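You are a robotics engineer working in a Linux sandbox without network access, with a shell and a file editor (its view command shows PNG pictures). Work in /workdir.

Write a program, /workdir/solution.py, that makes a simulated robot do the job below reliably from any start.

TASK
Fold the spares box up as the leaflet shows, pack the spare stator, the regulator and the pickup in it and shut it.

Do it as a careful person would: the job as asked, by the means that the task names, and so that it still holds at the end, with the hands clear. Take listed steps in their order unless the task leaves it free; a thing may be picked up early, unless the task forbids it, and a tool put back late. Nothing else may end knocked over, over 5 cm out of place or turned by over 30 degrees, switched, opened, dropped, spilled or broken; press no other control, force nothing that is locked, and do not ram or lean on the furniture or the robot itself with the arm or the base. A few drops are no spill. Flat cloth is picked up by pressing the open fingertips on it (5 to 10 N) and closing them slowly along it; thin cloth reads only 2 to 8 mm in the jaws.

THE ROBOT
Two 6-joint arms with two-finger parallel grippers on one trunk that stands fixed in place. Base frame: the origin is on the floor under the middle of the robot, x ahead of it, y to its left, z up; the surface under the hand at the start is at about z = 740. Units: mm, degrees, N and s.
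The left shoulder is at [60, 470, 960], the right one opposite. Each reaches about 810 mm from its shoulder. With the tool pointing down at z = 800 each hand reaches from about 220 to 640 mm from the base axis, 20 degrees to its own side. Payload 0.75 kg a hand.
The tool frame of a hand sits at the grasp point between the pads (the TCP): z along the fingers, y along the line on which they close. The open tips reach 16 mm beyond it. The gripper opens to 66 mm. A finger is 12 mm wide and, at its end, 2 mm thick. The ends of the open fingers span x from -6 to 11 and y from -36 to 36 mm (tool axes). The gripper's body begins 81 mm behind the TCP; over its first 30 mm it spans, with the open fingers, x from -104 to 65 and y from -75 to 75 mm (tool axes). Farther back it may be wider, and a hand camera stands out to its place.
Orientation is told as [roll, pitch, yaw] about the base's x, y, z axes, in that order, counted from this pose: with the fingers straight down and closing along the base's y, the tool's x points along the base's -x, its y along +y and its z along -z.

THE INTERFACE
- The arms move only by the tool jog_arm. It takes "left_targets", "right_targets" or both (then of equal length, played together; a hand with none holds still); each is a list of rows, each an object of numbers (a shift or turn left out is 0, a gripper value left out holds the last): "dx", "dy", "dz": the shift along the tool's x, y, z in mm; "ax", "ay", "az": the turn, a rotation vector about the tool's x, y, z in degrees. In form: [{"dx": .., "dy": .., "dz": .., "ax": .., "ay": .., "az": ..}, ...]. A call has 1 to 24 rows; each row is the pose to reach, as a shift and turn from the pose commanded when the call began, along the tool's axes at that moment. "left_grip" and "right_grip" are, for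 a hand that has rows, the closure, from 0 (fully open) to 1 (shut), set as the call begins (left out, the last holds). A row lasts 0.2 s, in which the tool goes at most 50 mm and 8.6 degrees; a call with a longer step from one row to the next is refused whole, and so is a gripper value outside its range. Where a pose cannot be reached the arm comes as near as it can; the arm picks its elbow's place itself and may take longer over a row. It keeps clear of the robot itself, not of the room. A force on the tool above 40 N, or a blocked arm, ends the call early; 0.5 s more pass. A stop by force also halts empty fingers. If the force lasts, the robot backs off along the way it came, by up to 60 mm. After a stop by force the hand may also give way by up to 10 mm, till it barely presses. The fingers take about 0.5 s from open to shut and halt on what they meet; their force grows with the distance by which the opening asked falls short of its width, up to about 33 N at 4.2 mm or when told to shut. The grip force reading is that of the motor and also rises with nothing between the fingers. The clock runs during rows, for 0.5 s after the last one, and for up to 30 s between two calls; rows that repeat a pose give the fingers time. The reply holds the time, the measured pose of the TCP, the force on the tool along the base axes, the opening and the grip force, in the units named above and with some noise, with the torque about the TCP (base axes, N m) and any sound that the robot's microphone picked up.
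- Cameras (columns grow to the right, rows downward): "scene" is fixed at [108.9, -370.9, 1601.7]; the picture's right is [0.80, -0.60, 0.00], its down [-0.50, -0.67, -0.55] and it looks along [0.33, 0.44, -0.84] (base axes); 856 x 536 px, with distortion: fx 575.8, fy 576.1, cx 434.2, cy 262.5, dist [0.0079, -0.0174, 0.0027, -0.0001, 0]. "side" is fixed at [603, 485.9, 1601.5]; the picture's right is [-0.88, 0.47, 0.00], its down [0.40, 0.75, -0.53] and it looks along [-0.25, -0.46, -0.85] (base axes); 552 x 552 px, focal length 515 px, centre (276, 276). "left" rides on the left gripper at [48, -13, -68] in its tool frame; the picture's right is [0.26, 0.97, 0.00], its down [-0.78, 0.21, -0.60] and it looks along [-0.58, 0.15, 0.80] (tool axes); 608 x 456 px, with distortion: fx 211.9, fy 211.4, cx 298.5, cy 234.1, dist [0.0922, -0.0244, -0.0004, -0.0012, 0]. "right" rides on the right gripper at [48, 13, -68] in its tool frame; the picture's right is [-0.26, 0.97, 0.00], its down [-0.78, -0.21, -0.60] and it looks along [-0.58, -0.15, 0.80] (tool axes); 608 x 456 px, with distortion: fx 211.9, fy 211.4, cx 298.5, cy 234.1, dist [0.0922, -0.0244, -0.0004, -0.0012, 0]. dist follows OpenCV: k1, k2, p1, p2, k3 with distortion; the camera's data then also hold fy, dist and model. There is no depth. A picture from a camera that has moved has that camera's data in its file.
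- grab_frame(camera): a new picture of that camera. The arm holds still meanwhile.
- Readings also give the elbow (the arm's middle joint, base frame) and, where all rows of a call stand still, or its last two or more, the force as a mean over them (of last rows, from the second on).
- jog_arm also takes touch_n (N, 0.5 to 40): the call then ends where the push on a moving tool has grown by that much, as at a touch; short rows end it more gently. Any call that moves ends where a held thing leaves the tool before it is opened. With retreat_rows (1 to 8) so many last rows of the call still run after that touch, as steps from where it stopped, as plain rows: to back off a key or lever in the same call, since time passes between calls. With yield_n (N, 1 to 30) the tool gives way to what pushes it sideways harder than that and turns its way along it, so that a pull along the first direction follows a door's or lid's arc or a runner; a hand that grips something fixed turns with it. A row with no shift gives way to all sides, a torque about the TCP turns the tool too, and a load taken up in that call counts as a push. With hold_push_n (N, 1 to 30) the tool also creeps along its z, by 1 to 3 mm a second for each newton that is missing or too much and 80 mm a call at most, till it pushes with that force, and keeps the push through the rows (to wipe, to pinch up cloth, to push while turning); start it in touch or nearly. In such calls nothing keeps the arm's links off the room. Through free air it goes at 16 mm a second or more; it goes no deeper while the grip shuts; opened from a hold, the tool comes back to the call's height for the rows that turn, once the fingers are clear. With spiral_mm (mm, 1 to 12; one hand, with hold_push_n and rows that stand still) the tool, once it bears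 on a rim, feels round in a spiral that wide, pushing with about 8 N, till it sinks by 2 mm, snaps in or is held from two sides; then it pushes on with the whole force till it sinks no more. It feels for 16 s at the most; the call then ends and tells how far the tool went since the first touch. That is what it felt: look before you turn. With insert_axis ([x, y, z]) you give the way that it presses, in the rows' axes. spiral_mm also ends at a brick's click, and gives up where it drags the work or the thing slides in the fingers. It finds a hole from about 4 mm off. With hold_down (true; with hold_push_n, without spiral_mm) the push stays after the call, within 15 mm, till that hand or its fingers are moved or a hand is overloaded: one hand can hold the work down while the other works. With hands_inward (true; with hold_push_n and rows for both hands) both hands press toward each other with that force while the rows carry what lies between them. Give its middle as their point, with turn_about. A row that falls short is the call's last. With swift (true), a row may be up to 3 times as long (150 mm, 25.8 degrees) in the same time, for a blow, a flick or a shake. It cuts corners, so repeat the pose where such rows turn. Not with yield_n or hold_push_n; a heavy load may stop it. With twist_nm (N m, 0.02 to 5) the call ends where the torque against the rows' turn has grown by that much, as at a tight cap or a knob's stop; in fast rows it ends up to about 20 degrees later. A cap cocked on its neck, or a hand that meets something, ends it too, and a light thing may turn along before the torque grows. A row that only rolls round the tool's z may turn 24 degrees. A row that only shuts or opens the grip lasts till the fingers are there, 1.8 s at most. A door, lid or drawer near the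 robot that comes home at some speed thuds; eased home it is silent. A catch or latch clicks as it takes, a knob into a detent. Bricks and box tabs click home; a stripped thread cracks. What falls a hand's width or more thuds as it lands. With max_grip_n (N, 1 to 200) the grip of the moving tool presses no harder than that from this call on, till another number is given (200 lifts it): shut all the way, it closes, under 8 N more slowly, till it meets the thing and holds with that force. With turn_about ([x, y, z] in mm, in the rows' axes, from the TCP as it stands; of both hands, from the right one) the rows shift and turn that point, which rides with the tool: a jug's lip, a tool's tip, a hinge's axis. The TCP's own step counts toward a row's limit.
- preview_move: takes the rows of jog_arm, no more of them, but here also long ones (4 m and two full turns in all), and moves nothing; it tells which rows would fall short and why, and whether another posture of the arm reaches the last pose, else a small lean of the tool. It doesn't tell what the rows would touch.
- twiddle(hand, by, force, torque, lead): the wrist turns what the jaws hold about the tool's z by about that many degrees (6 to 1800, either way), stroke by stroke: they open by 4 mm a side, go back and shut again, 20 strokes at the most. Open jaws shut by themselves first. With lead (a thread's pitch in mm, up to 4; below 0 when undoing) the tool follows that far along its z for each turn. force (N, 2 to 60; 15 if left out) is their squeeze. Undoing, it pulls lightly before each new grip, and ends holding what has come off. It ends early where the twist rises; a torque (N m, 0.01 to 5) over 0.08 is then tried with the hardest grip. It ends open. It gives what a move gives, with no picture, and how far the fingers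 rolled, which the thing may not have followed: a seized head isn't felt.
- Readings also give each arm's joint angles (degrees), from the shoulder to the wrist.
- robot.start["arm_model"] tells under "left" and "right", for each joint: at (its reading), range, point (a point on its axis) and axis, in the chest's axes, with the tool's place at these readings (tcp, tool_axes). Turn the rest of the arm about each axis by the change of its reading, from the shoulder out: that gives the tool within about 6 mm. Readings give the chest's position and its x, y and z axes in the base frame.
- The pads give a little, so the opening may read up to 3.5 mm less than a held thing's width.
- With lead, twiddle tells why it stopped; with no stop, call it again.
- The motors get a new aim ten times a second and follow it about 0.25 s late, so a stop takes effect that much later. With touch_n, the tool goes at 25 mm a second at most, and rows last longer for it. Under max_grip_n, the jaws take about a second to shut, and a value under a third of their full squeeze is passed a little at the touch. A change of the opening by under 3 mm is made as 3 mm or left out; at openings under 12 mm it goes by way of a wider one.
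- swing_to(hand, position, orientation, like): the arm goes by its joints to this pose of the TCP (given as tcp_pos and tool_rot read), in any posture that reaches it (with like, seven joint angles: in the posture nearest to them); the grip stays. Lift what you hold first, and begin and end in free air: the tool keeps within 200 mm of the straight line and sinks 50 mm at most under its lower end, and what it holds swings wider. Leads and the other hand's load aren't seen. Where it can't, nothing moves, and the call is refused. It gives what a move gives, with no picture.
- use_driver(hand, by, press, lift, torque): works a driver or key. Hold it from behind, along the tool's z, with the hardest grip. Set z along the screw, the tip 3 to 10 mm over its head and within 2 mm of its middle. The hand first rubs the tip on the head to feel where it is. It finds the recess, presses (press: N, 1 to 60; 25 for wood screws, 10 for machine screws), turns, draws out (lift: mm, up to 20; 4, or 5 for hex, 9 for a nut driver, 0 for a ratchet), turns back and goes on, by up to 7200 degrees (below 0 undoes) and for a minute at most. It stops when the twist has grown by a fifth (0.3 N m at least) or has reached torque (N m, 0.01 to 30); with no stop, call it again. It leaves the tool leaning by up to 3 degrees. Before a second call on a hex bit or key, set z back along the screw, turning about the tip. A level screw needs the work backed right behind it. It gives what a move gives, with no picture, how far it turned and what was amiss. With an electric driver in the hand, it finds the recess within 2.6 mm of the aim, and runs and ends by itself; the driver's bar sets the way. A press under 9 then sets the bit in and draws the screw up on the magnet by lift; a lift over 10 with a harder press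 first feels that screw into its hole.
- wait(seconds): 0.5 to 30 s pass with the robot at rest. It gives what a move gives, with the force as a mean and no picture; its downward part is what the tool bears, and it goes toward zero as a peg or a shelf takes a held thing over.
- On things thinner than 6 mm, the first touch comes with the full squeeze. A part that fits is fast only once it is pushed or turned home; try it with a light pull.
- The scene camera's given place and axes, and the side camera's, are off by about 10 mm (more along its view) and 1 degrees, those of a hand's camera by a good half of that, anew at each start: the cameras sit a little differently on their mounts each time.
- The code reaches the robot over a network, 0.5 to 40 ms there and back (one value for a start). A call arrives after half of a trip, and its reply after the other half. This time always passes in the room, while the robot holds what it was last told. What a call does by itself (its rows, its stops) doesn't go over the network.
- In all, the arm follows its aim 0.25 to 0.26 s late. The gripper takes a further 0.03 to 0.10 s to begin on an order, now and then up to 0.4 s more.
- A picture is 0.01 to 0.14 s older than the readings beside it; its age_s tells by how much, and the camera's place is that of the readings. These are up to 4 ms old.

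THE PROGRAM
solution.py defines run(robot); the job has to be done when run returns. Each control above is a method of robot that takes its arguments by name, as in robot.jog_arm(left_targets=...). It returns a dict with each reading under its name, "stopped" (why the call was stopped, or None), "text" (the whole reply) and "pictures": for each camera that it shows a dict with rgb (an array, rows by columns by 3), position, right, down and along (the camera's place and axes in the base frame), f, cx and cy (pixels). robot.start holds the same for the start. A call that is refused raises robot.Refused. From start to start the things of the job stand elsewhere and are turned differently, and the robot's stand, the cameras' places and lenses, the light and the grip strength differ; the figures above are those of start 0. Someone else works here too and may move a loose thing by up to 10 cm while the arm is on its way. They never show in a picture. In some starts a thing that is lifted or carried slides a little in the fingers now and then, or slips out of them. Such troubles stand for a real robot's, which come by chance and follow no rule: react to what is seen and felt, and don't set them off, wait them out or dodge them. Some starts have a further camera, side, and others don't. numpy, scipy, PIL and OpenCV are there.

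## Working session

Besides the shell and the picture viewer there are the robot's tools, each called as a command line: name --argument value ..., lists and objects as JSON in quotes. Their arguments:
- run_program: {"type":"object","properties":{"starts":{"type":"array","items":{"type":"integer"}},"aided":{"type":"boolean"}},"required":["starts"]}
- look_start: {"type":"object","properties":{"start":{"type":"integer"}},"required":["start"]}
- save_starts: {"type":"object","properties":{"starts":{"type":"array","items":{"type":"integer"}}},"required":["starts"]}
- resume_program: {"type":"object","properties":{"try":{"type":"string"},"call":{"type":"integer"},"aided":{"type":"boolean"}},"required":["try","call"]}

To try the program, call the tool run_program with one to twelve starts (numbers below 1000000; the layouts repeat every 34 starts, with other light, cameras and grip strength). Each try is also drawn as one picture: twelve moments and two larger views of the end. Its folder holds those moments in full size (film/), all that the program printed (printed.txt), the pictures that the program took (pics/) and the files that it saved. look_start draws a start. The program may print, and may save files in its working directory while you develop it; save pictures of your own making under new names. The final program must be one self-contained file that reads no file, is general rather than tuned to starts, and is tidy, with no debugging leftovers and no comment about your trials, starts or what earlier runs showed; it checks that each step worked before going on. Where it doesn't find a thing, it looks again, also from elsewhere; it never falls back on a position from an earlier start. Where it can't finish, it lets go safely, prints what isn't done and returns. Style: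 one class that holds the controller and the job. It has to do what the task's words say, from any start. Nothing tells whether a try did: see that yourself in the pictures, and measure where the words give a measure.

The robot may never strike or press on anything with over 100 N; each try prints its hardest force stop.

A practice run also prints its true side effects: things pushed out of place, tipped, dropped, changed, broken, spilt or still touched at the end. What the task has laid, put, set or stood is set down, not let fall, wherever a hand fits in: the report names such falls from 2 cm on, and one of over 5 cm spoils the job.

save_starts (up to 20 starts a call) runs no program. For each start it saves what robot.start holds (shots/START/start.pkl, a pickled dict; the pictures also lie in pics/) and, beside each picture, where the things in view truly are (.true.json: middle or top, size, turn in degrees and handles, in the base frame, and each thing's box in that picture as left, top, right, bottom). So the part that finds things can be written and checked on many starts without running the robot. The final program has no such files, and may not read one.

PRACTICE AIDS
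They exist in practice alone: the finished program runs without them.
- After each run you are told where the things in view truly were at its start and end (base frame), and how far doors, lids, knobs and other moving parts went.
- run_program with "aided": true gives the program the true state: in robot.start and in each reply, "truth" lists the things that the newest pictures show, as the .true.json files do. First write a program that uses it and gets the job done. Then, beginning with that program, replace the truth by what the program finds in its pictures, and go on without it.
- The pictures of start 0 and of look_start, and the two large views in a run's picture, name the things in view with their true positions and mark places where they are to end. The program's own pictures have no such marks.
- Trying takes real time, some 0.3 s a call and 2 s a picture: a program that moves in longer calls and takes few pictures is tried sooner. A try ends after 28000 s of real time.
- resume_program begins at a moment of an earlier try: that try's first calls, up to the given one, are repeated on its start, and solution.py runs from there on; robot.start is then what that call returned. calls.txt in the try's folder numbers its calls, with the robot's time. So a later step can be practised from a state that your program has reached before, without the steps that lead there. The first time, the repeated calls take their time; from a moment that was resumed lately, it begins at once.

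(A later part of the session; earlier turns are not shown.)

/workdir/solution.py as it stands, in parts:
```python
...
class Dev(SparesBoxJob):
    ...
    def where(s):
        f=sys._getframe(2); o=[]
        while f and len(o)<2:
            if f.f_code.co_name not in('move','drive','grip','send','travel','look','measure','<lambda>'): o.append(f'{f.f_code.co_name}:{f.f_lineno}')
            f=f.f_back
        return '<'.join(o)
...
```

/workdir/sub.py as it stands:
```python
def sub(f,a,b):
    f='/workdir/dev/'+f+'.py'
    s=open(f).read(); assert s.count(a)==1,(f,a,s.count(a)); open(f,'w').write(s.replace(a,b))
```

```bash
cd /workdir; cat dev/f_job.py; cat dev/x_dev.py
```

```text
    # ------------------------------------------------------------------ the steps

    def calibrate(self):
        """Finds the blank, and on it the errors of both arms and of the cameras."""
        self.setup_model()
        for hand in sorted(self.HANDS, key=lambda h: -abs(self.read_pose(h)[0][1])):
            self.synchronise(hand)
            self.park(hand)
        far = [self.grab(camera) for camera in (*self.fixed_cameras, *self.HANDS)]
        close = []
        for hand, way in zip(self.HANDS, (1, -1)):
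            self.grip(hand, 66)
            for x, y, z, yaw, tilt in ((330, 60, 900, 0, 0), (330, 0, 850, -80, 30), (380, 110, 850, 70, 0)):
                self.travel({hand: (np.array([x, way * y, z]), self.tool(way * yaw, tilt, -90 * way))})
                close.append(self.grab(hand))
            self.calibrate_mount(dict(close[-3], light=np.max([view["light"] for view in close[-3:]], 0)))
            self.park(hand)
        self.state[self.slot["place"]] = self.search_box(far + close[::3], np.arange(-90, 270, 3.0))
        rough = self.fit(far + close[::3], (40, 30, 20, 12, 8, 5, 3))
        result = self.fit(far + close, (30, 20, 12, 8, 5, 3, 2, 1.5), rough["state"])
        if result["share"] < 0.45:
            raise self.Setback("the pictures of the blank don't agree")
        self.state, self.cov = result["state"], result["cov"]
        self.look(shifted=(2, 2, 1))

    def find_parts(self):
        self.map_table(self.survey())

    def fold_flap(self, name, secure, hinge, outward, length, R, over, rest, twist=0.0, lean=0.0):
        """Once secure has the right hand hold the box down, the left one folds a flap over till it stays upright."""
        out = self.turn([0, 0, outward])[:2, 0]
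        for count in range(7):
            if self.angle(name) >= rest:
                return
            if not count or self.angle(name) < 3.5:
                secure()
            self.bear("right", 20, 3 * out)
            if self.angle(name) < 3.5:
                self.start_flap("left", hinge, outward, length + 0.8, self.turn([0, 0, twist]) @ R, 9, 45)
                self.look({name: (0, 27)})
            else:
                self.raise_flap("left", hinge, outward, length, R, self.angle(name), over, lean)
                self.rise("left", 90)
                self.look(self.loose)
                over, rest = min(over + 4, 180), rest - 1.5
        raise self.Setback(f"the {name} doesn't stay up")

    def fold_side(self, mark):
        s = 1 if mark == "+" else -1
        name = "side" + mark
        self.loose = {name: (0, 110), "front ear" + mark: (-60, 10), "back ear" + mark: (-60, 10)}
        x = max(330, self.edge + 70) if s > 0 else max(405, self.edge + 170)
        goal = (x, 45, 0) if s > 0 else (x, 30 - 0.3 * (x - 405), 4)

        def secure():
            self.bring_near(goal, *((30, 7) if s > 0 else (95, 12)))
            self.hold("right", -27 * s, 4, 30)
            self.shift("right", goal)
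            self.hold("right", -27 * s, 4, 30)

        R = self.turn([-20, 0, 0]) @ self.tool(90, 7, 90 + 90 * s)
        self.fold_flap(name, secure, (96.5 * s, 25), 90 - 90 * s, 51.2, R, 165, 87, 7 * s)

    def turn_in(self, ear):
        hand, side = "left" if ear.startswith("back") else "right", "side" + ear[-1]
        self.loose = {ear: (-50, 115), side: (60, 100)}
        goal = (max(335, self.edge + 55), 20, -1) if ear[-1] == "+" else (395, 25, 2)
        for _ in range(5):
            if self.angle(ear) > 78:
                return
            self.bring_near(goal, 90, 9)
            self.hold(self.other(hand), 0, -130 if hand == "left" else 150)
            self.shift(self.other(hand), goal)
            if abs(self.place()[2] - goal[2]) < 11:
                self.bear(self.other(hand), 10)
                self.fold_ear(hand, ear, 175 if hand == "left" else 165)
                self.look(self.loose)
        raise self.Setback(f"the {ear} doesn't stay in")

    def fold_front(self):
        self.loose = {"front": (0, 95), "top": (0, 95), "inner": (0, 100)}
        if self.clicks < 2:
            self.bring_near((max(365, self.edge + 55), 20, 2), 45, 12)
            self.hold("left", 0, 54, 28, narrow=True)
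            self.bear("left", 20, (0, -3))
            for _ in range(4):
                if self.angle("front") > 30 or self.panel_point("inner", (0, -183))[2] > 18:
                    break
                self.start_flap("right", (0, -76.6), -90, 106.8, self.tool(0, 7, 90), 8, 60)
                self.look({"front": (0, 50), "top": (0, 30)})
            else:
                raise self.Setback("the front wall stays flat")
            self.raise_front("right")
            self.roll_front("right")
            self.lock_front("right")
        if self.clicks < 2:
            raise self.Setback("the tabs haven't clicked")
        self.loose = {}
        for crease, angle in (("front", 90), ("top", 80), ("inner", 100), ("side+", 89), ("side-", 89),
                              ("front ear+", 89), ("front ear-", 89)):
            self.state[self.slot[crease]] = angle
            self.loosen(self.slot[crease], 1.5)
        self.look()

    def fold_lid_edge(self, name):
        s = {"wing+": 1, "wing-": -1, "flap": 0}[name]
        self.loose = {name: (0, 110)}
        x = max(404, self.edge + 160) if s < 0 else max(340, self.edge + 55)

        def secure():
            self.tow((x, -78 - 0.6 * max(0, x - 400), 3 * (s < 0)))
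            self.hold("right", -20 * s, 174, 37)

        if s:
            R = self.turn([-22, 0, 0]) @ self.tool(90, 7, 90 + 90 * s)
            self.fold_flap(name, secure, (91.8 * s, 205), 90 - 90 * s, 43.2, R, 173, 89.5, 7 * s)
        else:
            # Left a little open, the flap presses on the inner wall and so keeps the lid shut.
            self.fold_flap(name, secure, (0, 271.1), 90, 42.2, self.tool(0, 16, -90), 136, 60, lean=18)

    def packing_station(self):
        return max(390, self.edge + 105), -80, 2

    def fold_back(self):
        """Breaks the lid's crease with the back wall held flat, then raises that wall with the floor held."""
        self.loose = {"back": (0, 70), "lid": (0, 70)}
        for _ in range(7):
            creased = self.angle("lid") > 12
            if creased and self.angle("back") > 24:
                return
            self.tow(self.packing_station())
            self.hold("right", 0, *((-2, 21) if creased else (97, 25)), narrow=True)
            self.bear("right", 16, (0, 2))
            if creased:
                self.raise_back("left")
                self.park("left")
                self.state[[self.slot["back"], self.slot["lid"]]] = 40, 46
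                self.look(self.loose)
                continue
            self.state[self.slot["back"]] = 0
            if self.angle("lid") < 4:
                self.start_flap("left", (0, 127.7), 90, 144.8, self.tool(0, 16, -90), 6, 60)
            else:
                self.lift_lid("left", upright=False)
            self.rise("left", 150)
            self.look({"lid": (0, 45)})
        raise self.Setback("the back wall stays flat")

    def is_shut(self):
        return self.angle("back") > 75 and self.angle("back") + self.angle("lid") > 158

    def shut(self):
        self.loose = {"back": (20, 95), "lid": (30, 100)}
        if not self.is_shut():
            self.tow(self.packing_station())
            self.close_lid()
            self.state[[self.slot["back"], self.slot["lid"]]] = 88, 90
        for hand in self.HANDS:
            self.park(hand)
        self.note(self.robot.wait(seconds=20))
        self.guess_creases([self.grab(camera) for camera in (*self.HANDS, *self.fixed_cameras)], self.loose)
        self.look(self.loose, shifted=(10, 10, 5))
        if not self.is_shut():
            raise self.Setback("the lid isn't down")

    # ------------------------------------------------------------------ the job

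    def let_go(self):
        """Sets down what is carried, frees the fingers and takes both hands away."""
        if self.carried:
            part, place, R = self.carried
            if self.reading["right_width"] > self.PARTS[part]["held"][0] - 6:
                self.approach("right", self.grasp_pose(part, place, R, 30))
                self.put(place, R)
            self.carried = None
            self.places.pop(part, None)
        for hand in sorted(self.HANDS, key=lambda h: h in self.holds):
            if self.shut_jaws[hand] and self.reading[hand + "_width"] > 1:
                self.grip(hand, min(self.reading[hand + "_width"] + 16, 66))
            p, R = self.pose(hand)
            if p[2] < self.TABLE + 120:
                self.move({hand: [(p - 60 * R[:, 2] + (0, 0, 6), R)]}, step=12)
            self.rise(hand, 110)
            self.synchronise(hand)
            self.park(hand)

    def attempt(self, what, step, *arguments):
        """Does a step; after a setback it lets go, looks at things anew and begins the step again."""
        self.loose = {}
        for count in range(5):
            try:
                if count:
                    self.let_go()
                    if step != self.calibrate:
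                        self.relocate()
                return step(*arguments)
            except (self.Setback, self.robot.Refused) as trouble:
                print(f"Trying to {what}: {trouble}.")
        raise self.Unfinished(what)

    def steps(self):
        yield "find the blank", self.calibrate
        yield "find the parts", self.find_parts
        for part in sorted(self.PARTS, key=lambda part: self.places[part][1]):
            yield f"move the {part} out of the way", self.set_aside, part
        for mark, which in ("+", "far"), ("-", "near"):
            yield f"raise the {which} side", self.fold_side, mark
        for ear in "back ear-", "back ear+", "front ear+", "front ear-":
            yield "turn the ears in", self.turn_in, ear
        yield "roll the front wall over and lock it", self.fold_front
        for name in "flap", "wing+", "wing-":
            yield "fold the lid's flap and wings", self.fold_lid_edge, name
        yield "raise the back wall", self.fold_back
        for part in self.PARTS:
            yield f"pack the {part}", self.pack, part
        yield "shut the box", self.shut

    def work(self):
        try:
            for step in self.steps():
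                self.attempt(*step)
            print("The box is folded, packed and shut.")
        except self.Unfinished as what:
            for _ in range(3):
                with contextlib.suppress(self.Setback, self.robot.Refused):
                    self.let_go()
                    break
            print(f"Not done: I couldn't {what}, and left the steps after that.")
import pickle, os, time, sys, builtins
FILM=(); CAMS=('scene',); PATIENCE=4
def print(*a,**k):
    builtins.print(*a,**k)
    if 'file' not in k: builtins.print('>>',*a,file=open('trace.txt','a'))
np.set_printoptions(precision=1,suppress=True,linewidth=220)
class Spy:
    def __init__(s,robot): s.r=robot; s.start=robot.start; s.Refused=robot.Refused; s.n=0; s.log=[]; s.truth={}; s.job=None
    def __getattr__(s,name):
        f=getattr(s.r,name)
        def g(**kw):
            r=f(**kw); s.n+=1
            for t in r.get('truth') or []: s.truth[t['name'].replace('spares box ','')]=dict(t,call=s.n)
            s.log.append((s.n,name,kw,{k:v for k,v in r.items() if k not in('pictures','truth','text')},dict(s.job.command) if s.job else None))
            if r.get('stopped') or 'short' in r['text'] or 'sound' in r['text'] or 'heard' in r['text']:
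                s.job.log('   #',[l[:170] for l in r['text'].split('\n') if not l.startswith(('left_','right_','time','left joints','right joints','chest'))])
            return r
        return g
TN={'side-':'left side','side+':'right side','front ear-':'left front ear','front ear+':'right front ear','back ear-':'left back ear','back ear+':'right back ear','front':'front wall','top':'wall top','inner':'inner wall','back':'back wall','lid':'lid','wing-':'left lid wing','wing+':'right lid wing','flap':'lid flap'}
class Dev(SparesBoxJob):
    def __init__(s,robot,ck=None):
        spy=Spy(robot)
        if ck:
            d=pickle.load(open(ck,'rb'))
            if isinstance(d,tuple): d={'job':d[2],'n':d[0][-1][0],'truth':d[1][-1][4]}
            s.__dict__.update(d["job"]); s.failures=0; s.__dict__.setdefault('bias',{h:np.zeros(3) for h in s.HANDS}); s.robot=spy; spy.n=d['n']; spy.truth=d['truth']; s.note({k:v for k,v in robot.start.items() if k!='pictures'})
        else: super().__init__(spy)
        spy.job=s; s.views=[]
    def ck(s,name):
        pickle.dump({'job':{k:v for k,v in s.__dict__.items() if k not in('robot','views')},'n':s.robot.n,'truth':s.robot.truth},open(f'ck_{name}.pkl','wb'))
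    def grab(s,cam):
        v=super().grab(cam)
        w={k:x for k,x in v.items() if k not in('colour','light','warm','kind')}; w['rgb']=cv2.imencode('.png',w['rgb'])[1]
        s.views.append((s.robot.n,w,s.state.copy(),s.cov.copy(),{k:dict(x) for k,x in s.robot.truth.items()},{h:s.reading[h+'_width'] for h in s.HANDS}))
        return v
    def dump(s): pickle.dump((s.robot.log,s.views,{k:v for k,v in s.__dict__.items() if k not in('robot','views')}),open('log.pkl','wb'))
    def T(s,*cams,tag=''):
        for c in cams or ('scene',): s.grab(c)
        t=s.robot.truth; b=t.get('spares box',{})
        print('T',s.robot.n,tag,'box',b.get('centre'),b.get('yaw'),b.get('tilt'),' '.join(f"{k}={t[v]['now']:.0f}{'' if t[v]['call']>s.robot.n-len(cams or [1]) else '?'}" for k,v in TN.items() if v in t and abs(t[v]['now'])>.5 and s.changed(k,t[v]['now'])))
    def changed(s,k,a):
        d=s.__dict__.setdefault('shown',{}); c=abs(d.get(k,0)-a)>1.5
        if c: d[k]=a
        return c
    def H(s,h,tag='',side=0):
        print('H',s.robot.n,tag,h,'tip',s.tip(h,side),'miss',s.level_frame()[1].T@s.miss(h),'F',s.level_frame()[1].T@s.reading[h+'_contact_force'],'w',s.reading[h+'_width'])
    def log(s,*a):
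        with open('trace.txt','a') as f: print(s.robot.n,*a,file=f)
    def where(s):
        f=sys._getframe(2); o=[]
        while f and len(o)<2:
            if f.f_code.co_name not in('move','drive','grip','send','travel','look','measure','<lambda>'): o.append(f'{f.f_code.co_name}:{f.f_lineno}')
            f=f.f_back
        return '<'.join(o)
    def tru(s,ks):
        t=s.robot.truth; return ' '.join(f"{k}={s.angle(k):.0f}/{t[TN[k]]['now']:.0f}" if TN[k] in t else f"{k}={s.angle(k):.0f}" for k in ks)
    def fit(s,*a,**k):
        r=super().fit(*a,**k); s.last=(int(r['count']),round(r['share'],2)); return r
    def measure(s,views,creases,shifted):
        ok=super().measure(views,creases,shifted); b=s.robot.truth.get('spares box',{})
        s.log('L',s.where(),'' if ok else 'FAILED',len(views),*s.last,s.place(),b.get('centre',[0,0])[:2],b.get('yaw'),s.tru(creases))
        return ok
    def move(s,paths,*a,**k):
        super().move(paths,*a,**k); w=s.where()
        if w.split(':')[0] in('rise','approach'): return
        A=s.level_frame()[1].T
        for h in paths: s.log('  ',w,h[0],'tip',s.tip(h),'miss',A@s.miss(h),'F',(A@s.reading[h+'_contact_force']).round(),'w',s.reading[h+'_width'])
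        if w.split(':')[0] in FILM:
            for c in CAMS: s.grab(c)
            t=s.robot.truth; b=t.get('spares box',{})
            s.log('     T',b.get('centre'),b.get('yaw'),b.get('tilt'),' '.join(f"{k}={t[v]['now']:.0f}" for k,v in TN.items() if v in t and s.changed(k,t[v]['now'])))
    def part_truth(s,k,m):
        c=s.robot.truth.get({'stator':'spare stator'}.get(k,k))
        if not c: return f'{k} {m[0]:.2f} {np.array(m[1:])}'
        p=max(s.PARTS[k]['period'],2)
        return f"{k} {m[0]:.2f} {np.array(m[1:3]).round()} err {m[1]-c['centre'][0]:.0f},{m[2]-c['centre'][1]:.0f},{(m[3]-c['yaw']+p/2)%p-p/2:.0f} tilt {c['tilt']}"
    def assign(s,matches):
        r=super().assign(matches); s.log('S',' | '.join(s.part_truth(k,m) for k,m in r.items())); return r
    def match_part(s,view,part,spot,reach):
        m=super().match_part(view,part,spot,reach)
        if reach==40: s.log('P',s.part_truth(part,m))
        return m
    def map_table(s,v):
        super().map_table(v); s.log('edge',s.edge,'vacant',len(s.vacant),s.vacant.min(0),s.vacant.max(0))
    def calibrate_mount(s,v):
        r=super().calibrate_mount(v); s.log('mount',r,s.state[s.slot[v['camera']][6:]]); return r
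    def let_go(s):
        s.log('LETGO',sys.exc_info()[1]); s.failures=s.__dict__.get('failures',0)+1
        if s.failures>PATIENCE: raise SystemError('enough')
        super().let_go()
    def go(s,first=0,last=99):
        try:
            for k,step in enumerate(s.steps()):
                if first<=k<=last:
                    s.ck(str(k)); s.log('=====',k,step[0],step[2:],s.reading['time_s'],time.strftime('%M:%S')); s.attempt(*step)
            s.ck('end'); print('DONE',s.robot.n)
        except (s.Unfinished,SystemError) as e: print('GAVE UP',k,e,s.robot.n)
        finally: s.dump()

    def shape(s,h,q):
        p,R,_,pts=s.forward(h,q); w=s.reading[h+'_width']/2
        B=[((-37,-75,-100),(15,75,-73)),((45,-25,-110),(65,25,-72)),((-104,-30,-140),(-60,30,-93)),((-60,-35,-165),(50,35,-100)),((-28,-30,-225),(28,30,-165))]
        for g in (1,-1):
            for (x0,x1,y0,y1,z0,z1) in ((-6,10,0,7,2,16),(-15,16,0,15,-18,2),(-25,20,2,26,-45,-18),(-30,20,4,36,-73,-45)):
                a,b=sorted((g*(w+y0),g*(w+y1))); B.append(((x0,a,z0),(x1,b,z1)))
        B=np.array(B,float); t=np.stack(np.meshgrid(*[np.linspace(0,1,4)]*3),-1).reshape(-1,3)
        P=(B[:,0,None]+t*(B[:,1]-B[:,0])[:,None]).reshape(-1,3)@R.T+p
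        return p,R,B,P,pts
    def clear(s,courses):
        out={}
        n=len(next(iter(courses.values())))
        for k in sorted({*range(0,n,2),n-1}):
            S={h:s.shape(h,(courses[h][k] if h in courses else s.joints(h))+s.offsets(h)) for h in s.HANDS}
            for h in s.HANDS:
                p,R,B,P,pts=S[h]; L=(S[s.other(h)][3]-p)@R
                d=np.maximum(B[:,0,None]-L,L-B[:,1,None]); d=np.where(d.max(2)>0,np.linalg.norm(np.maximum(d,0),axis=2),d.max(2))
                out['hands']=min(out.get('hands',999),d.min())
                if h in courses:
                    out['plat']=min(out.get('plat',999),np.maximum(P[:,0]-179,P[:,2]-848).min())
                    body=P[:320]; out['table']=min(out.get('table',999),body[:,2].min()-740-10)
                    for nme,(fp,fR) in s.panel_frames().items():
                        F=s.faces[nme]; out['card']=min(out.get('card',999),(((body-fp)@fR)@F[:,:3].T-F[:,3]).max(1).min())
                    out['joint']=min(out.get('joint',999),3*np.min(np.minimum(courses[h][k]-s.links[h]['limits'][:,0],s.links[h]['limits'][:,1]-courses[h][k])))
        return {k:round(v) for k,v in out.items() if v<10}
    def drive(s,courses,*a,**k):
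        c={k:v for k,v in s.clear(courses).items() if k!='card' or s.__dict__.get('cardwarn')}
        if c: s.log('   !',s.where(),list(courses),c)
        return super().drive(courses,*a,**k)
    def queue(s):
        L=open('/workdir/queue.txt').read().split('\n'); open('/workdir/queue.txt','w').write('\n'.join(L[1:])); print('CASE',L[0]); exec(L[0],{'j':s,'np':np,'G':globals()})
    def before(s,name,f,times=1):
        g=getattr(Dev,name); n=[times]
        def w(self,*a,**k):
            n[0]-=1
            if n[0]>=0: f()
            return g(self,*a,**k)
        setattr(Dev,name,w)
    def off(s,u,v,yaw=0): s.state[s.slot['place']]+=s.force((u,v,0))+(0,0,yaw)
    def fail(s): raise s.Setback('test')
    def drops(s,**where):
        g=Dev.put
        def put(self,spot,R):
            part=self.carried[0]
            if part in where:
                u,v,h=where.pop(part); P=lambda u,v,h:self.grasp_pose(part,self.place()[:2]+self.force((u,v,0))[:2],R,h)
                self.move({'right':[self.grasp_pose(part,spot,R,66),P(u,v,66),P(u,v,h)]},step=15); self.grip('right',66); self.note(self.robot.wait(seconds=1)); self.grip('right',0); self.fail()
            g(self,spot,R)
        Dev.put=put
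    def fail_in(s,name,count):
        g=Dev.move; n=[count]
        def move(self,*a,**k):
            SparesBoxJob.move(self,*a,**k) if sys._getframe(1).f_code.co_name in('rise','approach') else g(self,*a,**k)
            if sys._getframe(1).f_code.co_name==name:
                n[0]-=1
                if n[0]==0: self.fail()
        Dev.move=move
```

```bash
cd /workdir; python3 - <<'E'
from sub import sub
sub('b_motion','''                self.way[hand] = np.where(np.abs(miss) > (0.07, 0.07, 0.1, 0.3, 0.2, 0.6), np.sign(miss), self.way[hand])
''','''                trailing = np.abs(miss) > (0.07, 0.07, 0.1, 0.3, 0.2, 0.6)
                self.way[hand] = np.where(trailing, np.sign(miss), self.way[hand])
''')
E
cat build.py; python3 build.py final; wc -l solution.py; awk 'length>120' solution.py | wc -l; tail -8 solution.py; cat dev/c_vision.py
```

```text
import sys
parts=[f'/workdir/dev/{n}.py' for n in 'a_head b_motion c_vision cc_parts d_fold e_pack f_job'.split()]
src=''.join(open(p).read() for p in parts)
open('/workdir/job.py','w').write(src)
if len(sys.argv)>1:
    if sys.argv[1]=='final': out=src+'\n\ndef run(robot):\n    SparesBoxJob(robot).work()\n'
    else: out=src+'\n'+open('/workdir/dev/x_dev.py').read()+'\n'+open(sys.argv[1]).read()
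    open('/workdir/solution.py','w').write(out)
1710 solution.py
0
                with contextlib.suppress(self.Setback, self.robot.Refused):
                    self.let_go()
                    break
            print(f"Not done: I couldn't {what}, and left the steps after that.")


def run(robot):
    SparesBoxJob(robot).work()
    # ------------------------------------------------------------------ model and pictures

    def setup_model(self):
        """The estimated state: each arm's and camera's errors, the box's pose and its creases."""
        spreads = {h: [1.2, 1.2, 1.2, 2.5, 2.5, 2.5, 6, 6, 6, 0.5, 0.5, 0.5] for h in self.HANDS}
        spreads.update({c: [12, 12, 12, 0.9, 0.9, 0.9] for c in self.fixed_cameras})
        spreads["box"] = [30, 30, 0.05, 0.02, 0.02, 8]
        spreads["creases"] = [0.05] * len(self.CREASES)
        ends = np.cumsum([len(s) for s in spreads.values()])
        self.slot = {k: np.arange(e - len(s), e) for (k, s), e in zip(spreads.items(), ends)}
        self.slot.update(zip(self.CREASES, self.slot["creases"]), place=self.slot["box"][[0, 1, 5]])
        self.state = np.zeros(ends[-1])
        self.cov = np.diag(np.concatenate(list(spreads.values())) ** 2)
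        self.state[self.slot["box"][2]] = self.TABLE
        self.faces, marks = {}, []
        for index, (name, panel) in enumerate(self.PANELS.items()):
            corners = np.array(panel[3], float)
            faces = [(0, 0, 1, self.CARD), (0, 0, -1, 0)]
            for a, b in zip(corners, np.roll(corners, -1, 0)):
                length = np.linalg.norm(b - a)
                t = (b - a) / length
                faces.append((t[1], -t[0], 0, t[1] * a[0] - t[0] * a[1]))
                if length > 9:
                    for s in np.linspace(3, length - 3, max(2, int(length / 5))):
                        marks += [(index, *(a + t * s), z, *t, 0) for z in (0, self.CARD)]
            self.faces[name] = np.array(faces, float)
        self.marks = np.array(marks)

    def box_frame(self, state=None):
        box = (self.state if state is None else state)[self.slot["box"]]
        return box[:3].copy(), self.turn([0, 0, box[5]]) @ self.turn([box[3], box[4], 0])

    def panel_frames(self, state=None):
        """For each panel the shift and turn from the flat blank's coordinates to the base frame."""
        state = self.state if state is None else state
        frames = {"floor": self.box_frame(state)}
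        for name in self.CREASES:
            parent, point, axis, _ = self.PANELS[name]
            p, R = frames[parent]
            fold = self.turn(np.r_[axis, 0] * state[self.slot[name]])
            point = np.r_[point, self.CARD / 2]
            frames[name] = p + R @ (point - fold @ point), R @ fold
        return frames

    def place_marks(self, marks, state):
        frames = list(self.panel_frames(state).values())
        index = marks[:, 0].astype(int)
        p, R = np.array([f[0] for f in frames])[index], np.array([f[1] for f in frames])[index]
        return p + np.einsum("nij,nj->ni", R, marks[:, 1:4]), np.einsum("nij,nj->ni", R, marks[:, 4:7])

    def camera_mount(self, hand, picture):
        R = self.read_pose(hand)[1]
        axes = np.array([picture["right"], picture["down"], picture["along"]]).T
        return np.array([47.5, -12.7 if hand == "left" else 12.7, -68.0]), R.T @ axes

    def prepare(self, camera, picture):
        """Adds to a picture the arm's posture and the channels in which the card stands out."""
        view = dict(picture, camera=camera)
        view["axes"] = np.array([picture["right"], picture["down"], picture["along"]], float).T
        if camera in self.HANDS:
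            view["q"], view["width"] = self.joints(camera), self.reading[camera + "_width"]
        rgb = cv2.GaussianBlur(picture["rgb"].astype(np.float32), (0, 0), 0.7)
        light, spread = rgb.mean(2), np.ptp(rgb, axis=2) / (rgb.mean(2) + 1)
        pale = (spread < 0.25) & (light < 250)
        white = np.median(rgb[pale & (light >= np.percentile(light[pale], 80))], axis=0)
        view["colour"] = rgb = rgb / np.maximum(white, 0.8 * np.percentile(light, 98) * white / white.mean())
        view["light"] = rgb.mean(2)
        view["warm"] = warm = (rgb[..., 0] - rgb[..., 2]) / (rgb.sum(2) + 0.12)
        view["kind"] = np.select([(warm > 0.08) & (view["light"] > 0.1), warm < -0.1,
                                  (np.abs(warm) < 0.06) & (view["light"] > 0.42)], [1, -1, 0], 2).astype(np.int8)
        return view

    def grab(self, camera):
        return self.prepare(camera, self.robot.grab_frame(camera=camera)["pictures"][camera])

    def camera_pose(self, view, state=None, jitter=np.zeros(6)):
        """Where the camera of a view truly was."""
        errors = (self.state if state is None else state)[self.slot[view["camera"]]]
        if view["camera"] not in self.HANDS:
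            return view["position"] + errors[:3], self.turn(errors[3:]) @ view["axes"]
        shift, axes = self.mount[view["camera"]]
        R = view["axes"] @ axes.T
        p, R = self.corrected(view["camera"], (view["position"] - R @ shift, R), view["q"], errors[:6])
        R = self.turn(jitter[3:]) @ R
        return p + jitter[:3] + R @ (shift + errors[6:9]), R @ self.turn(errors[9:]) @ axes

    @staticmethod
    def project(view, eye, points):
        c = (points - eye[0]) @ eye[1]
        depth = np.maximum(c[..., 2], 1e-3)
        x, y = c[..., 0] / depth, c[..., 1] / depth
        k1, k2, p1, p2, k3 = view.get("dist", np.zeros(5))
        r = np.minimum(x * x + y * y, 3.5)
        g = 1 + r * (k1 + r * (k2 + r * k3))
        return np.stack([view["f"] * (x * g + 2 * p1 * x * y + p2 * (r + 2 * x * x)) + view["cx"] - 0.5,
                         view.get("fy", view["f"]) * (y * g + p1 * (r + 2 * y * y) + 2 * p2 * x * y)
                         + view["cy"] - 0.5], -1)

    @staticmethod
    def rays(view, eye, pixels):
        K = np.array([[view["f"], 0, view["cx"] - 0.5], [0, view.get("fy", view["f"]), view["cy"] - 0.5], [0, 0, 1]])
        flat = cv2.undistortPoints(np.asarray(pixels, float).reshape(-1, 1, 2), K,
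                                   np.asarray(view.get("dist", np.zeros(5)), float))[:, 0]
        return np.c_[flat, np.ones(len(flat))] @ eye[1].T

    @staticmethod
    def sample(image, pixels, outside=0.0):
        return map_coordinates(image, [pixels[..., 1], pixels[..., 0]], order=1, cval=outside)

    def cast(self, frames, origin, rays):
        """What each ray meets first: 1 for plain card, -1 for its blue outside, 0 for nothing; and how far off."""
        label, nearest = np.zeros(len(rays)), np.full(len(rays), np.inf)
        for name, (p, R) in frames.items():
            faces = self.faces[name]
            normals = faces[:, :3] @ R.T
            slope = rays @ normals.T + 1e-12
            t = (faces[:, 3] - normals @ (origin - p)) / slope
            entry = np.where(slope < 0, t, -np.inf)
            near = entry.max(1)
            hit = (near < np.where(slope > 0, t, np.inf).min(1)) & (near > 0) & (near < nearest)
            nearest[hit] = near[hit]
            label[hit] = np.where(entry[hit].argmax(1) == 1, -1, 1)
        return label, nearest

    def find_edges(self, view, state, jitter, reach):
        """Matches the model's visible colour edges to the picture, searching up to reach mm to both sides."""
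        eye = self.camera_pose(view, state, jitter)
        points, tangents = self.place_marks(self.marks, state)
        pixel = self.project(view, eye, points)
        depth = (points - eye[0]) @ eye[1][:, 2]
        along = self.project(view, eye, points + tangents) - pixel
        size = np.linalg.norm(along, axis=1) + 1e-9
        keep = (depth > 25) & np.all((pixel > 4) & (pixel < np.array(view["warm"].shape[::-1]) - 5), 1)
        keep &= size * depth / view["f"] > 0.15
        index = np.flatnonzero(keep)
        pixel, depth = pixel[index], depth[index]
        normal = along[index, ::-1] * (1, -1) / size[index, None]
        if not len(index):
            return index, pixel, normal, depth, 0
        probes = pixel[:, None] + normal[:, None] * np.array([-3, -0.3, 0.3, 3])[:, None]
        label, far = self.cast(self.panel_frames(state), eye[0], self.rays(view, eye, probes))
        label, far = label.reshape(-1, 4), far.reshape(-1, 4)
        keep = (label[:, 0] == label[:, 1]) & (label[:, 2] == label[:, 3]) & (label[:, 1] != label[:, 2])
        keep &= far[:, 1:3].min(1) > depth - 4
        index, pixel, normal, depth, label = index[keep], pixel[keep], normal[keep], depth[keep], label[keep]
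        if not len(index):
            return index, pixel, normal, depth, 0
        limit = np.clip(reach * view["f"] / depth, 2.5, 45)[:, None]
        steps = np.arange(-np.ceil(limit.max()) - 3, np.ceil(limit.max()) + 3.1, 0.5)
        line = pixel[:, None] + normal[:, None] * steps[:, None]
        warm, light = self.sample(view["warm"], line), self.sample(view["light"], line)
        plausible = {1: (warm > 0.07) & (light > 0.1), 0: (np.abs(warm) < 0.08) & (light > 0.42), -1: warm < -0.09}
        before, after = (sum((label[:, k] == key)[:, None] & mask for key, mask in plausible.items()) for k in (1, 2))
        rise = (warm[:, 8:-4] + warm[:, 10:-2] - warm[:, 2:-10] - warm[:, 4:-8]) / 2
        steps = steps[6:-6]
        score = rise * np.sign(label[:, 2] - label[:, 1])[:, None]
        gated = score * before[:, :-12] * after[:, 12:] * (np.abs(steps) <= limit) * (1 - 0.4 * np.abs(steps) / limit)
        best = gated.argmax(1)
        peak = score[np.arange(len(best)), best][:, None]
        weight = np.clip(score - 0.6 * peak, 0, None) * (np.abs(np.arange(len(steps)) - best[:, None]) < 6)
        shift = (weight * steps).sum(1) / (weight.sum(1) + 1e-9)
        found = gated.max(1) > 0.025
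        open_to_view = (light[:, len(light[0]) // 2 - 6] > 0.25) | (light[:, len(light[0]) // 2 + 6] > 0.25) | found
        return (index[found], (pixel + normal * shift[:, None])[found], normal[found], depth[found],
                int(open_to_view.sum()))

    def fit(self, views, reaches=(12, 8, 5, 3, 2, 1.5), guess=None):
        """Refines the state on the views. Returns it with its covariance and the edges that agree."""
        n = len(self.state)
        jitters = np.tile([0.7, 0.7, 0.7, 0.25, 0.25, 0.25], len(views))
        prior = np.zeros((n + len(jitters),) * 2)
        prior[:n, :n] = np.linalg.inv(self.cov)
        prior[n:, n:] = np.diag(jitters ** -2.0)
        mean = np.r_[self.state, 0 * jitters]
        x = np.r_[self.state if guess is None else guess, 0 * jitters]
        for reach in reaches:
            terms = []
            for k, view in enumerate(views):
                own = np.arange(n + 6 * k, n + 6 * k + 6)
                index, target, normal, depth, seen = self.find_edges(view, x[:n], x[own], reach)
                terms.append((view, own, self.marks[index], target, normal, depth, seen))
            agree = np.zeros(len(self.PANELS))
            for repeat in range(2):
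                info, pull = prior.copy(), prior @ (mean - x)
                for view, own, marks, target, normal, depth, _ in terms:
                    if len(marks) < 6:
                        continue
                    eye, points = self.camera_pose(view, x[:n], x[own]), self.place_marks(marks, x[:n])[0]
                    miss = np.sum((self.project(view, eye, points) - target) * normal, 1)
                    J = np.zeros((len(miss), len(x)))
                    for j in np.r_[self.slot[view["camera"]], own, self.slot["box"], self.slot["creases"]]:
                        y = x.copy()
                        y[j] += 0.05
                        if self.slot["box"][0] <= j < n:
                            moved = self.project(view, eye, self.place_marks(marks, y[:n])[0])
                        else:
                            moved = self.project(view, self.camera_pose(view, y[:n], y[own]), points)
                        J[:, j] = (np.sum((moved - target) * normal, 1) - miss) / 0.05
                    pixels_per_mm = view["f"] / depth
                    scale = np.maximum(0.7, 0.3 * reach * pixels_per_mm)
                    weight = 1 / (1 + (miss / scale) ** 2) ** 2 / (1.0 + pixels_per_mm ** 2)
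                    info += J.T @ (J * weight[:, None])
                    pull -= J.T @ (weight * miss)
                    if repeat:
                        np.add.at(agree, marks[np.abs(miss) < np.maximum(1, pixels_per_mm), 0].astype(int), 1)
                x = x + np.linalg.solve(info, pull)
        return {"state": x[:n], "cov": np.linalg.inv(info)[:n, :n], "agree": dict(zip(self.PANELS, agree)),
                "count": agree.sum(), "share": agree.sum() / max(1, sum(t[-1] for t in terms))}

    def scan(self, views, states):
        """For each of some states, the area in square centimetres over which the views show its colours."""
        poses = [self.panel_frames(state) for state in states]
        moving = [n for n in self.PANELS if any(not np.allclose(f[n][1], poses[0][n][1])
                                                or not np.allclose(f[n][0], poses[0][n][0]) for f in poses)]
        corners = np.array([f[n][0] + f[n][1] @ (*c, 1.5) for f in poses for n in moving for c in self.PANELS[n][3]])
        scores = np.zeros(len(states))
        for view in views:
            eye = self.camera_pose(view)
            ahead = corners[(corners - eye[0]) @ eye[1][:, 2] > 20]
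            if len(ahead) < 3:
                continue
            pixels, size = self.project(view, eye, ahead), np.array(view["kind"].shape[::-1]) - 1
            low, high = np.clip(pixels.min(0), 0, size).astype(int), np.clip(pixels.max(0), 0, size).astype(int)
            step = int(np.sqrt(np.prod(high - low) / 2500)) + 1
            grid = np.mgrid[low[0]:high[0]:step, low[1]:high[1]:step].reshape(2, -1).T
            kind = view["kind"][grid[:, 1], grid[:, 0]]
            grid, kind = grid[kind != 2], kind[kind != 2]
            if len(grid) < 20:
                continue
            rays = self.rays(view, eye, grid)
            behind, limit = self.cast({n: f for n, f in poses[0].items() if n not in moving}, eye[0], rays)
            area = (step * np.median((ahead - eye[0]) @ eye[1][:, 2]) / view["f"] / 10) ** 2
            for k, frames in enumerate(poses):
                label, far = self.cast({n: frames[n] for n in moving}, eye[0], rays)
                scores[k] += area * np.sum(np.where(far < limit, label, behind) == kind)
        return scores

    def varied(self, slots, values):
        """Copies of the state with other values in some slots."""
        states = np.tile(self.state, (len(values), 1))
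        states[:, np.atleast_1d(slots)] = np.reshape(values, (len(values), -1))
        return states

    def loosen(self, slots, spreads):
        """Forgets what was known about some of the state, down to the given spreads."""
        slots = np.atleast_1d(slots)
        self.cov[slots, :] = self.cov[:, slots] = 0
        self.cov[slots, slots] = np.square(spreads)

    def table_map(self, view, xs, ys, height=0.0):
        """Pixels of a grid of points over the table."""
        points = np.stack(np.broadcast_arrays(xs[None], ys[:, None], self.TABLE + height), -1)
        return self.project(view, self.camera_pose(view), points)

    def search_box(self, views, yaws):
        """Finds the box anywhere on the table by its outline. Returns its x, y and yaw."""
        xs, ys = np.arange(-200, 1100, 5.0), np.arange(-750, 900, 5.0)
        votes = []
        for view in views:
            pixels = self.table_map(view, xs, ys)
            warm, light = self.sample(view["warm"], pixels), self.sample(view["light"], pixels)
            card = (warm > 0.1) & (light > 0.2) | (warm < -0.2)
            votes.append(np.float32(card) - ((np.abs(warm) < 0.06) & (light > 0.5)))
        eyes, best = [self.camera_pose(view)[0] for view in views], (-np.inf,)
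        for state in self.varied(self.slot["box"][5], yaws):
            frames, total = self.panel_frames(state), 0
            for eye, vote in zip(eyes, votes):
                shape, height = np.zeros((151, 151), np.uint8), eye[2] - self.TABLE
                for name, (p, R) in frames.items():
                    rays = p + np.array(self.PANELS[name][3]) @ R[:, :2].T - eye
                    corners = eye + rays * height / np.maximum(-rays[:, 2:], 0.7 * height) - frames["floor"][0]
                    cv2.fillConvexPoly(shape, np.round((corners[:, :2] / 5 + 75) * 16).astype(np.int32), 1, shift=4)
                template = 2.0 * shape - cv2.dilate(shape, np.ones((11, 11), np.uint8))
                total = total + cv2.matchTemplate(vote, template.astype(np.float32), cv2.TM_CCORR)
            _, score, _, (i, j) = cv2.minMaxLoc(total)
            best = max(best, (score, xs[i + 75], ys[j + 75], state[self.slot["box"][5]]))
        return np.array(best[1:])

    def fingertip_pixels(self, view):
        """The corners of the two open fingertips nearest to the camera, in its picture."""
        hand = view["camera"]
        dark = cv2.morphologyEx((view["light"] < 0.3).astype(np.uint8), cv2.MORPH_OPEN, np.ones((2, 2), np.uint8))
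        labels = cv2.connectedComponents(dark)[1]
        found = []
        for side in (-1, 1):
            tip, behind = self.project(view, self.mount[hand], np.array([[6, 33 * side, 16.0], [6, 46 * side, -12]]))
            x, y = behind.astype(int)
            patch = labels[y - 10:y + 25, x - 15:x + 15]
            if not patch.any():
                return None
            pixels = np.argwhere(labels == np.bincount(patch[patch > 0]).argmax())[:, ::-1]
            pixels = pixels[np.linalg.norm(pixels - tip, axis=1) < 70]
            if len(pixels) < 100:
                return None
            outward = (tip - behind) / np.linalg.norm(tip - behind) + (0, -0.9)
            found.append(pixels[np.argsort(pixels @ outward)[-2:]].mean(0))
        return np.array(found)

    def calibrate_mount(self, view):
        """Sets the camera's place on the hand from the open fingertips that it shows."""
        hand, pixels = view["camera"], self.fingertip_pixels(view)
        if pixels is None:
            return False
        half = self.reading[hand + "_width"] / 2 + 1
        tips = np.array([[7.5, -half, self.TIP], [7.5, half, self.TIP]])
        slots, (shift, axes) = self.slot[hand][6:], self.mount[hand]

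        def predict(errors):
            return self.project(view, (shift + errors[:3], self.turn(errors[3:]) @ axes), tips).ravel()

        state = self.state
        for _ in range(4):
            J = np.zeros((4, len(state)))
            J[:, slots] = np.array([predict(state[slots] + d) - predict(state[slots]) for d in np.eye(6) * 0.1]).T * 10
            miss = pixels.ravel() - predict(state[slots]) + J @ (state - self.state)
            spread = J @ self.cov @ J.T + np.eye(4)
            gain = self.cov @ J.T @ np.linalg.inv(spread)
            state = self.state + gain @ miss
        if miss @ np.linalg.solve(spread, miss) > 30:
            return False
        self.state, self.cov = state, self.cov - gain @ J @ self.cov
        return True
```

run_program --starts '[204,207,210,212,214,219,220,221,222,224,231,234]'

```text
start 204: the program ran to its end; ended at 1131 s after 771 calls; force stops 0; side effects: none; picture: runs/084_start204/film.png
truly, at the start (base frame, mm): spares box middle [370.0, 79.0, 741.0], turned 12.0 degrees; spare stator middle [426.0, -232.0, 753.0], turned 127.0 degrees; spares box inside top [370.0, 80.0, 743.0], turned 12.0 degrees; regulator middle [302.0, -238.0, 751.0], turned -168.0 degrees; pickup middle [546.0, -205.0, 750.0], turned -178.0 degrees; spares box left side middle [251.0, 53.0, 741.0], turned to 0.0 degrees (shut 90.0, open 0.0); spares box left back ear middle [230.0, 152.0, 741.0], turned to 0.0 degrees (shut 90.0, open 0.0); spares box back wall middle [349.0, 178.0, 741.0], turned to -0.0 degrees (shut 90.0, open 0.0); spares box left front ear middle [273.0, -47.0, 741.0], turned to -0.0 degrees (shut 90.0, open 0.0); spares box front wall middle [392.0, -21.0, 741.0], turned to -0.0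 degrees (shut 90.0, open 0.0); spares box inner wall middle [404.0, -77.0, 741.0], turned to -0.0 degrees (shut 90.0, open 0.0); spares box wall top middle [398.0, -50.0, 741.0], turned to -0.0 degrees (shut 90.0, open 0.0); spares box left lid wing middle [219.0, 253.0, 741.0], turned to 0.0 degrees (shut 90.0, open 0.0); spares box lid middle [328.0, 273.0, 741.0], turned to 0.0 degrees (shut 90.0, open 0.0); spares box right side middle [490.0, 104.0, 741.0], turned to 0.0 degrees (shut 90.0, open 0.0); spares box right back ear middle [468.0, 204.0, 741.0], turned to 0.0 degrees (shut 90.0, open 0.0)
truly, at the end (base frame, mm): spares box middle [392.0, -81.0, 741.0], turned 2.0 degrees; spares box inside top [392.0, -79.0, 743.0], turned 2.0 degrees; spares box wall top middle [395.0, -154.0, 793.0], turned to 80.8 degrees (shut 90.0, open 0.0); spares box front wall middle [395.0, -158.0, 767.0], turned to 89.5 degrees (shut 90.0, open 0.0); spares box lid flap middle [394.0, -146.0, 773.0], turned to 87.9 degrees (shut 90.0, open 0.0); spares box inner wall middle [395.0, -150.0, 768.0], turned to 98.3 degrees (shut 90.0, open 0.0); spares box lid middle [392.0, -74.0, 794.0], turned to 91.7 degrees (shut 90.0, open 0.0); spares box left lid wing middle [300.0, -81.0, 774.0], turned to 89.0 degrees (shut 90.0, open 0.0); spares box left side middle [295.0, -85.0, 767.0], turned to 89.5 degrees (shut 90.0, open 0.0); spares box right lid wing middle [484.0, -73.0, 774.0], turned to 89.4 degrees (shut 90.0, open 0.0); spares box right side middle [489.0, -77.0, 767.0], turned to 89.6 degrees (shut 90.0, open 0.0); spares box back wall middle [389.0, -3.0, 767.0], turned to 87.5 degrees (shut 90.0, open 0.0); leaflet middle [675.0, 235.0, 873.0], turned -84.0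 degrees; nozzle middle [410.0, -645.0, 764.0], turned 90.0 degrees; nozzle cap middle [326.0, -654.0, 757.0], turned 93.0 degrees; nozzle cap middle [260.0, -654.0, 757.0], turned 90.0 degrees
truly, parts that move: spares box left side turns from 90 (shut) to 0 (open) degrees: 0 at the start, 0 to 161.8 on the way, 89.5 at the end; spares box left back ear turns from 90 (shut) to 0 (open) degrees: 0 at the start, -78.9 to 163.6 on the way, 89.4 at the end; spares box back wall turns from 90 (shut) to 0 (open) degrees: -0 at the start, -3.4 to 90.6 on the way, 87.5 at the end; spares box left front ear turns from 90 (shut) to 0 (open) degrees: -0 at the start, -78.9 to 163.7 on the way, 89.6 at the end; spares box front wall turns from 90 (shut) to 0 (open) degrees: -0 at the start, -2.9 to 90.6 on the way, 89.5 at the end; spares box inner wall turns from 90 (shut) to 0 (open) degrees: -0 at the start, -0 to 108.3 on the way, 98.3 at the end; spares box wall top turns from 90 (shut) to 0 (open) degrees: -0 at the start, -0.6 to 98.4 on the way, 80.8 at the end; spares box left lid wing turns from 90 (shut) to 0 (open) degrees: 0 at the start, 0 to 172 on the way, 89 at the end
Trying to pack the regulator: stopped in row 4 (right hand): the held thing left the tool; the commanded pose is now the measured one.
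The box is folded, packed and shut.

start 207: the program ran to its end; ended at 1260 s after 904 calls; force stops 0; side effects: none; picture: runs/084_start207/film.png
truly, at the start (base frame, mm): spares box middle [406.0, 130.0, 741.0], turned 35.0 degrees; spare stator middle [509.0, -146.0, 753.0], turned -3.0 degrees; spares box inside top [405.0, 131.0, 743.0], turned 35.0 degrees; regulator middle [347.0, -235.0, 751.0], turned -127.0 degrees; pickup middle [326.0, -104.0, 750.0], turned 15.0 degrees; spares box left back ear middle [248.0, 144.0, 741.0], turned to 0.0 degrees (shut 90.0, open 0.0); spares box back wall middle [348.0, 214.0, 741.0], turned to -0.0 degrees (shut 90.0, open 0.0); spares box left side middle [306.0, 60.0, 741.0], turned to 0.0 degrees (shut 90.0, open 0.0); spares box left lid wing middle [199.0, 233.0, 741.0], turned to 0.0 degrees (shut 90.0, open 0.0); spares box lid middle [293.0, 294.0, 741.0], turned to -0.0 degrees (shut 90.0, open 0.0); spares box left front ear middle [364.0, -24.0, 741.0], turned to -0.0 degrees (shut 90.0, open 0.0); spares box front wall middle [464.0, 46.0, 741.0], turned to -0.0 degrees (shut 90.0, open 0.0); spares box right back ear middle [449.0, 283.0, 741.0], turned to 0.0 degrees (shut 90.0, open 0.0); spares box right side middle [507.0, 199.0, 741.0], turned to 0.0 degrees (shut 90.0, open 0.0); spares box wall top middle [481.0, 22.0, 741.0], turned to -0.0 degrees (shut 90.0, open 0.0); spares box inner wall middle [497.0, -2.0, 741.0], turned to -0.0 degrees (shut 90.0, open 0.0)
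truly, at the end (base frame, mm): spares box middle [395.0, -81.0, 741.0], turned 2.0 degrees; spares box inside top [395.0, -79.0, 743.0], turned 2.0 degrees; spares box wall top middle [397.0, -154.0, 793.0], turned to 80.4 degrees (shut 90.0, open 0.0); spares box front wall middle [398.0, -157.0, 767.0], turned to 89.5 degrees (shut 90.0, open 0.0); spares box inner wall middle [397.0, -150.0, 769.0], turned to 98.6 degrees (shut 90.0, open 0.0); spares box lid flap middle [397.0, -146.0, 771.0], turned to 87.3 degrees (shut 90.0, open 0.0); spares box lid middle [395.0, -74.0, 792.0], turned to 92.5 degrees (shut 90.0, open 0.0); spares box left lid wing middle [303.0, -80.0, 773.0], turned to 89.1 degrees (shut 90.0, open 0.0); spares box left side middle [299.0, -83.0, 767.0], turned to 89.9 degrees (shut 90.0, open 0.0); spares box right lid wing middle [487.0, -74.0, 773.0], turned to 88.9 degrees (shut 90.0, open 0.0); spares box right side middle [492.0, -78.0, 767.0], turned to 89.8 degrees (shut 90.0, open 0.0); spares box back wall middle [393.0, -3.0, 767.0], turned to 87.7 degrees (shut 90.0, open 0.0); nozzle cap middle [376.0, -604.0, 757.0], turned 93.0 degrees; nozzle cap middle [310.0, -604.0, 757.0], turned 90.0 degrees; nozzle middle [460.0, -595.0, 764.0], turned 90.0 degrees; nozzle middle [460.0, -645.0, 764.0], turned 90.0 degrees
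truly, parts that move: spares box left back ear turns from 90 (shut) to 0 (open) degrees: 0 at the start, -78.9 to 172 on the way, 91.2 at the end; spares box back wall turns from 90 (shut) to 0 (open) degrees: -0 at the start, -4.5 to 90.5 on the way, 87.7 at the end; spares box left side turns from 90 (shut) to 0 (open) degrees: 0 at the start, 0 to 161.4 on the way, 89.9 at the end; spares box left lid wing turns from 90 (shut) to 0 (open) degrees: 0 at the start, 0 to 172 on the way, 89.1 at the end; spares box lid turns from 90 (shut) to 0 (open) degrees: -0 at the start, -0.3 to 92.6 on the way, 92.5 at the end; spares box left front ear turns from 90 (shut) to 0 (open) degrees: -0 at the start, -78.9 to 163.5 on the way, 89.6 at the end; spares box front wall turns from 90 (shut) to 0 (open) degrees: -0 at the start, -8.6 to 90.5 on the way, 89.5 at the end; spares box right back ear turns from 90 (shut) to 0 (open) degrees: 0 at the start, -78.9 to 163.9 on the way, 89.5 at the end
Trying to turn the ears in: the back ear- doesn't stay in.
The box is folded, packed and shut.

start 210: the program ran to its end; ended at 1311 s after 882 calls; force stops 0; side effects: none; picture: runs/084_start210/film.png
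truly, at the start (base frame, mm): spares box middle [326.0, 153.0, 741.0], turned -13.0 degrees; spare stator middle [498.0, -229.0, 753.0], turned 180.0 degrees; spares box inside top [327.0, 155.0, 743.0], turned -13.0 degrees; regulator middle [517.0, -107.0, 751.0], turned -11.0 degrees; pickup middle [288.0, -97.0, 750.0], turned -65.0 degrees; spares box back wall middle [349.0, 253.0, 741.0], turned to -0.0 degrees (shut 90.0, open 0.0); spares box right back ear middle [468.0, 225.0, 741.0], turned to 0.0 degrees (shut 90.0, open 0.0); spares box right side middle [446.0, 126.0, 741.0], turned to 0.0 degrees (shut 90.0, open 0.0); spares box inner wall middle [291.0, -2.0, 741.0], turned to -0.0 degrees (shut 90.0, open 0.0); spares box lid middle [371.0, 348.0, 741.0], turned to 0.0 degrees (shut 90.0, open 0.0); spares box wall top middle [297.0, 25.0, 741.0], turned to -0.0 degrees (shut 90.0, open 0.0); spares box left back ear middle [230.0, 280.0, 741.0], turned to 0.0 degrees (shut 90.0, open 0.0); spares box right lid wing middle [480.0, 326.0, 741.0], turned to 0.0 degrees (shut 90.0, open 0.0); spares box left side middle [207.0, 181.0, 741.0], turned to 0.0 degrees (shut 90.0, open 0.0); spares box right front ear middle [423.0, 26.0, 741.0], turned to -0.0 degrees (shut 90.0, open 0.0); spares box front wall middle [304.0, 54.0, 741.0], turned to -0.0 degrees (shut 90.0, open 0.0)
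truly, at the end (base frame, mm): spares box middle [388.0, -92.0, 741.0], turned 1.0 degrees; spares box inside top [388.0, -91.0, 743.0], turned 1.0 degrees; spares box wall top middle [390.0, -166.0, 793.0], turned to 80.1 degrees (shut 90.0, open 0.0); spares box front wall middle [390.0, -169.0, 767.0], turned to 89.5 degrees (shut 90.0, open 0.0); spares box inner wall middle [390.0, -162.0, 769.0], turned to 99.0 degrees (shut 90.0, open 0.0); spares box lid flap middle [390.0, -158.0, 772.0], turned to 87.4 degrees (shut 90.0, open 0.0); spares box lid middle [388.0, -85.0, 793.0], turned to 92.3 degrees (shut 90.0, open 0.0); spares box left lid wing middle [296.0, -91.0, 773.0], turned to 89.0 degrees (shut 90.0, open 0.0); spares box left side middle [292.0, -95.0, 767.0], turned to 89.9 degrees (shut 90.0, open 0.0); spares box right lid wing middle [481.0, -86.0, 773.0], turned to 88.9 degrees (shut 90.0, open 0.0); spares box right side middle [485.0, -90.0, 767.0], turned to 89.8 degrees (shut 90.0, open 0.0); nozzle middle [410.0, -545.0, 764.0], turned 90.0 degrees; nozzle cap middle [326.0, -554.0, 757.0], turned 93.0 degrees; nozzle cap middle [260.0, -554.0, 757.0], turned 90.0 degrees; leaflet middle [663.0, 272.0, 873.0], turned -89.0 degrees; spares box back wall middle [386.0, -15.0, 767.0], turned to 87.5 degrees (shut 90.0, open 0.0)
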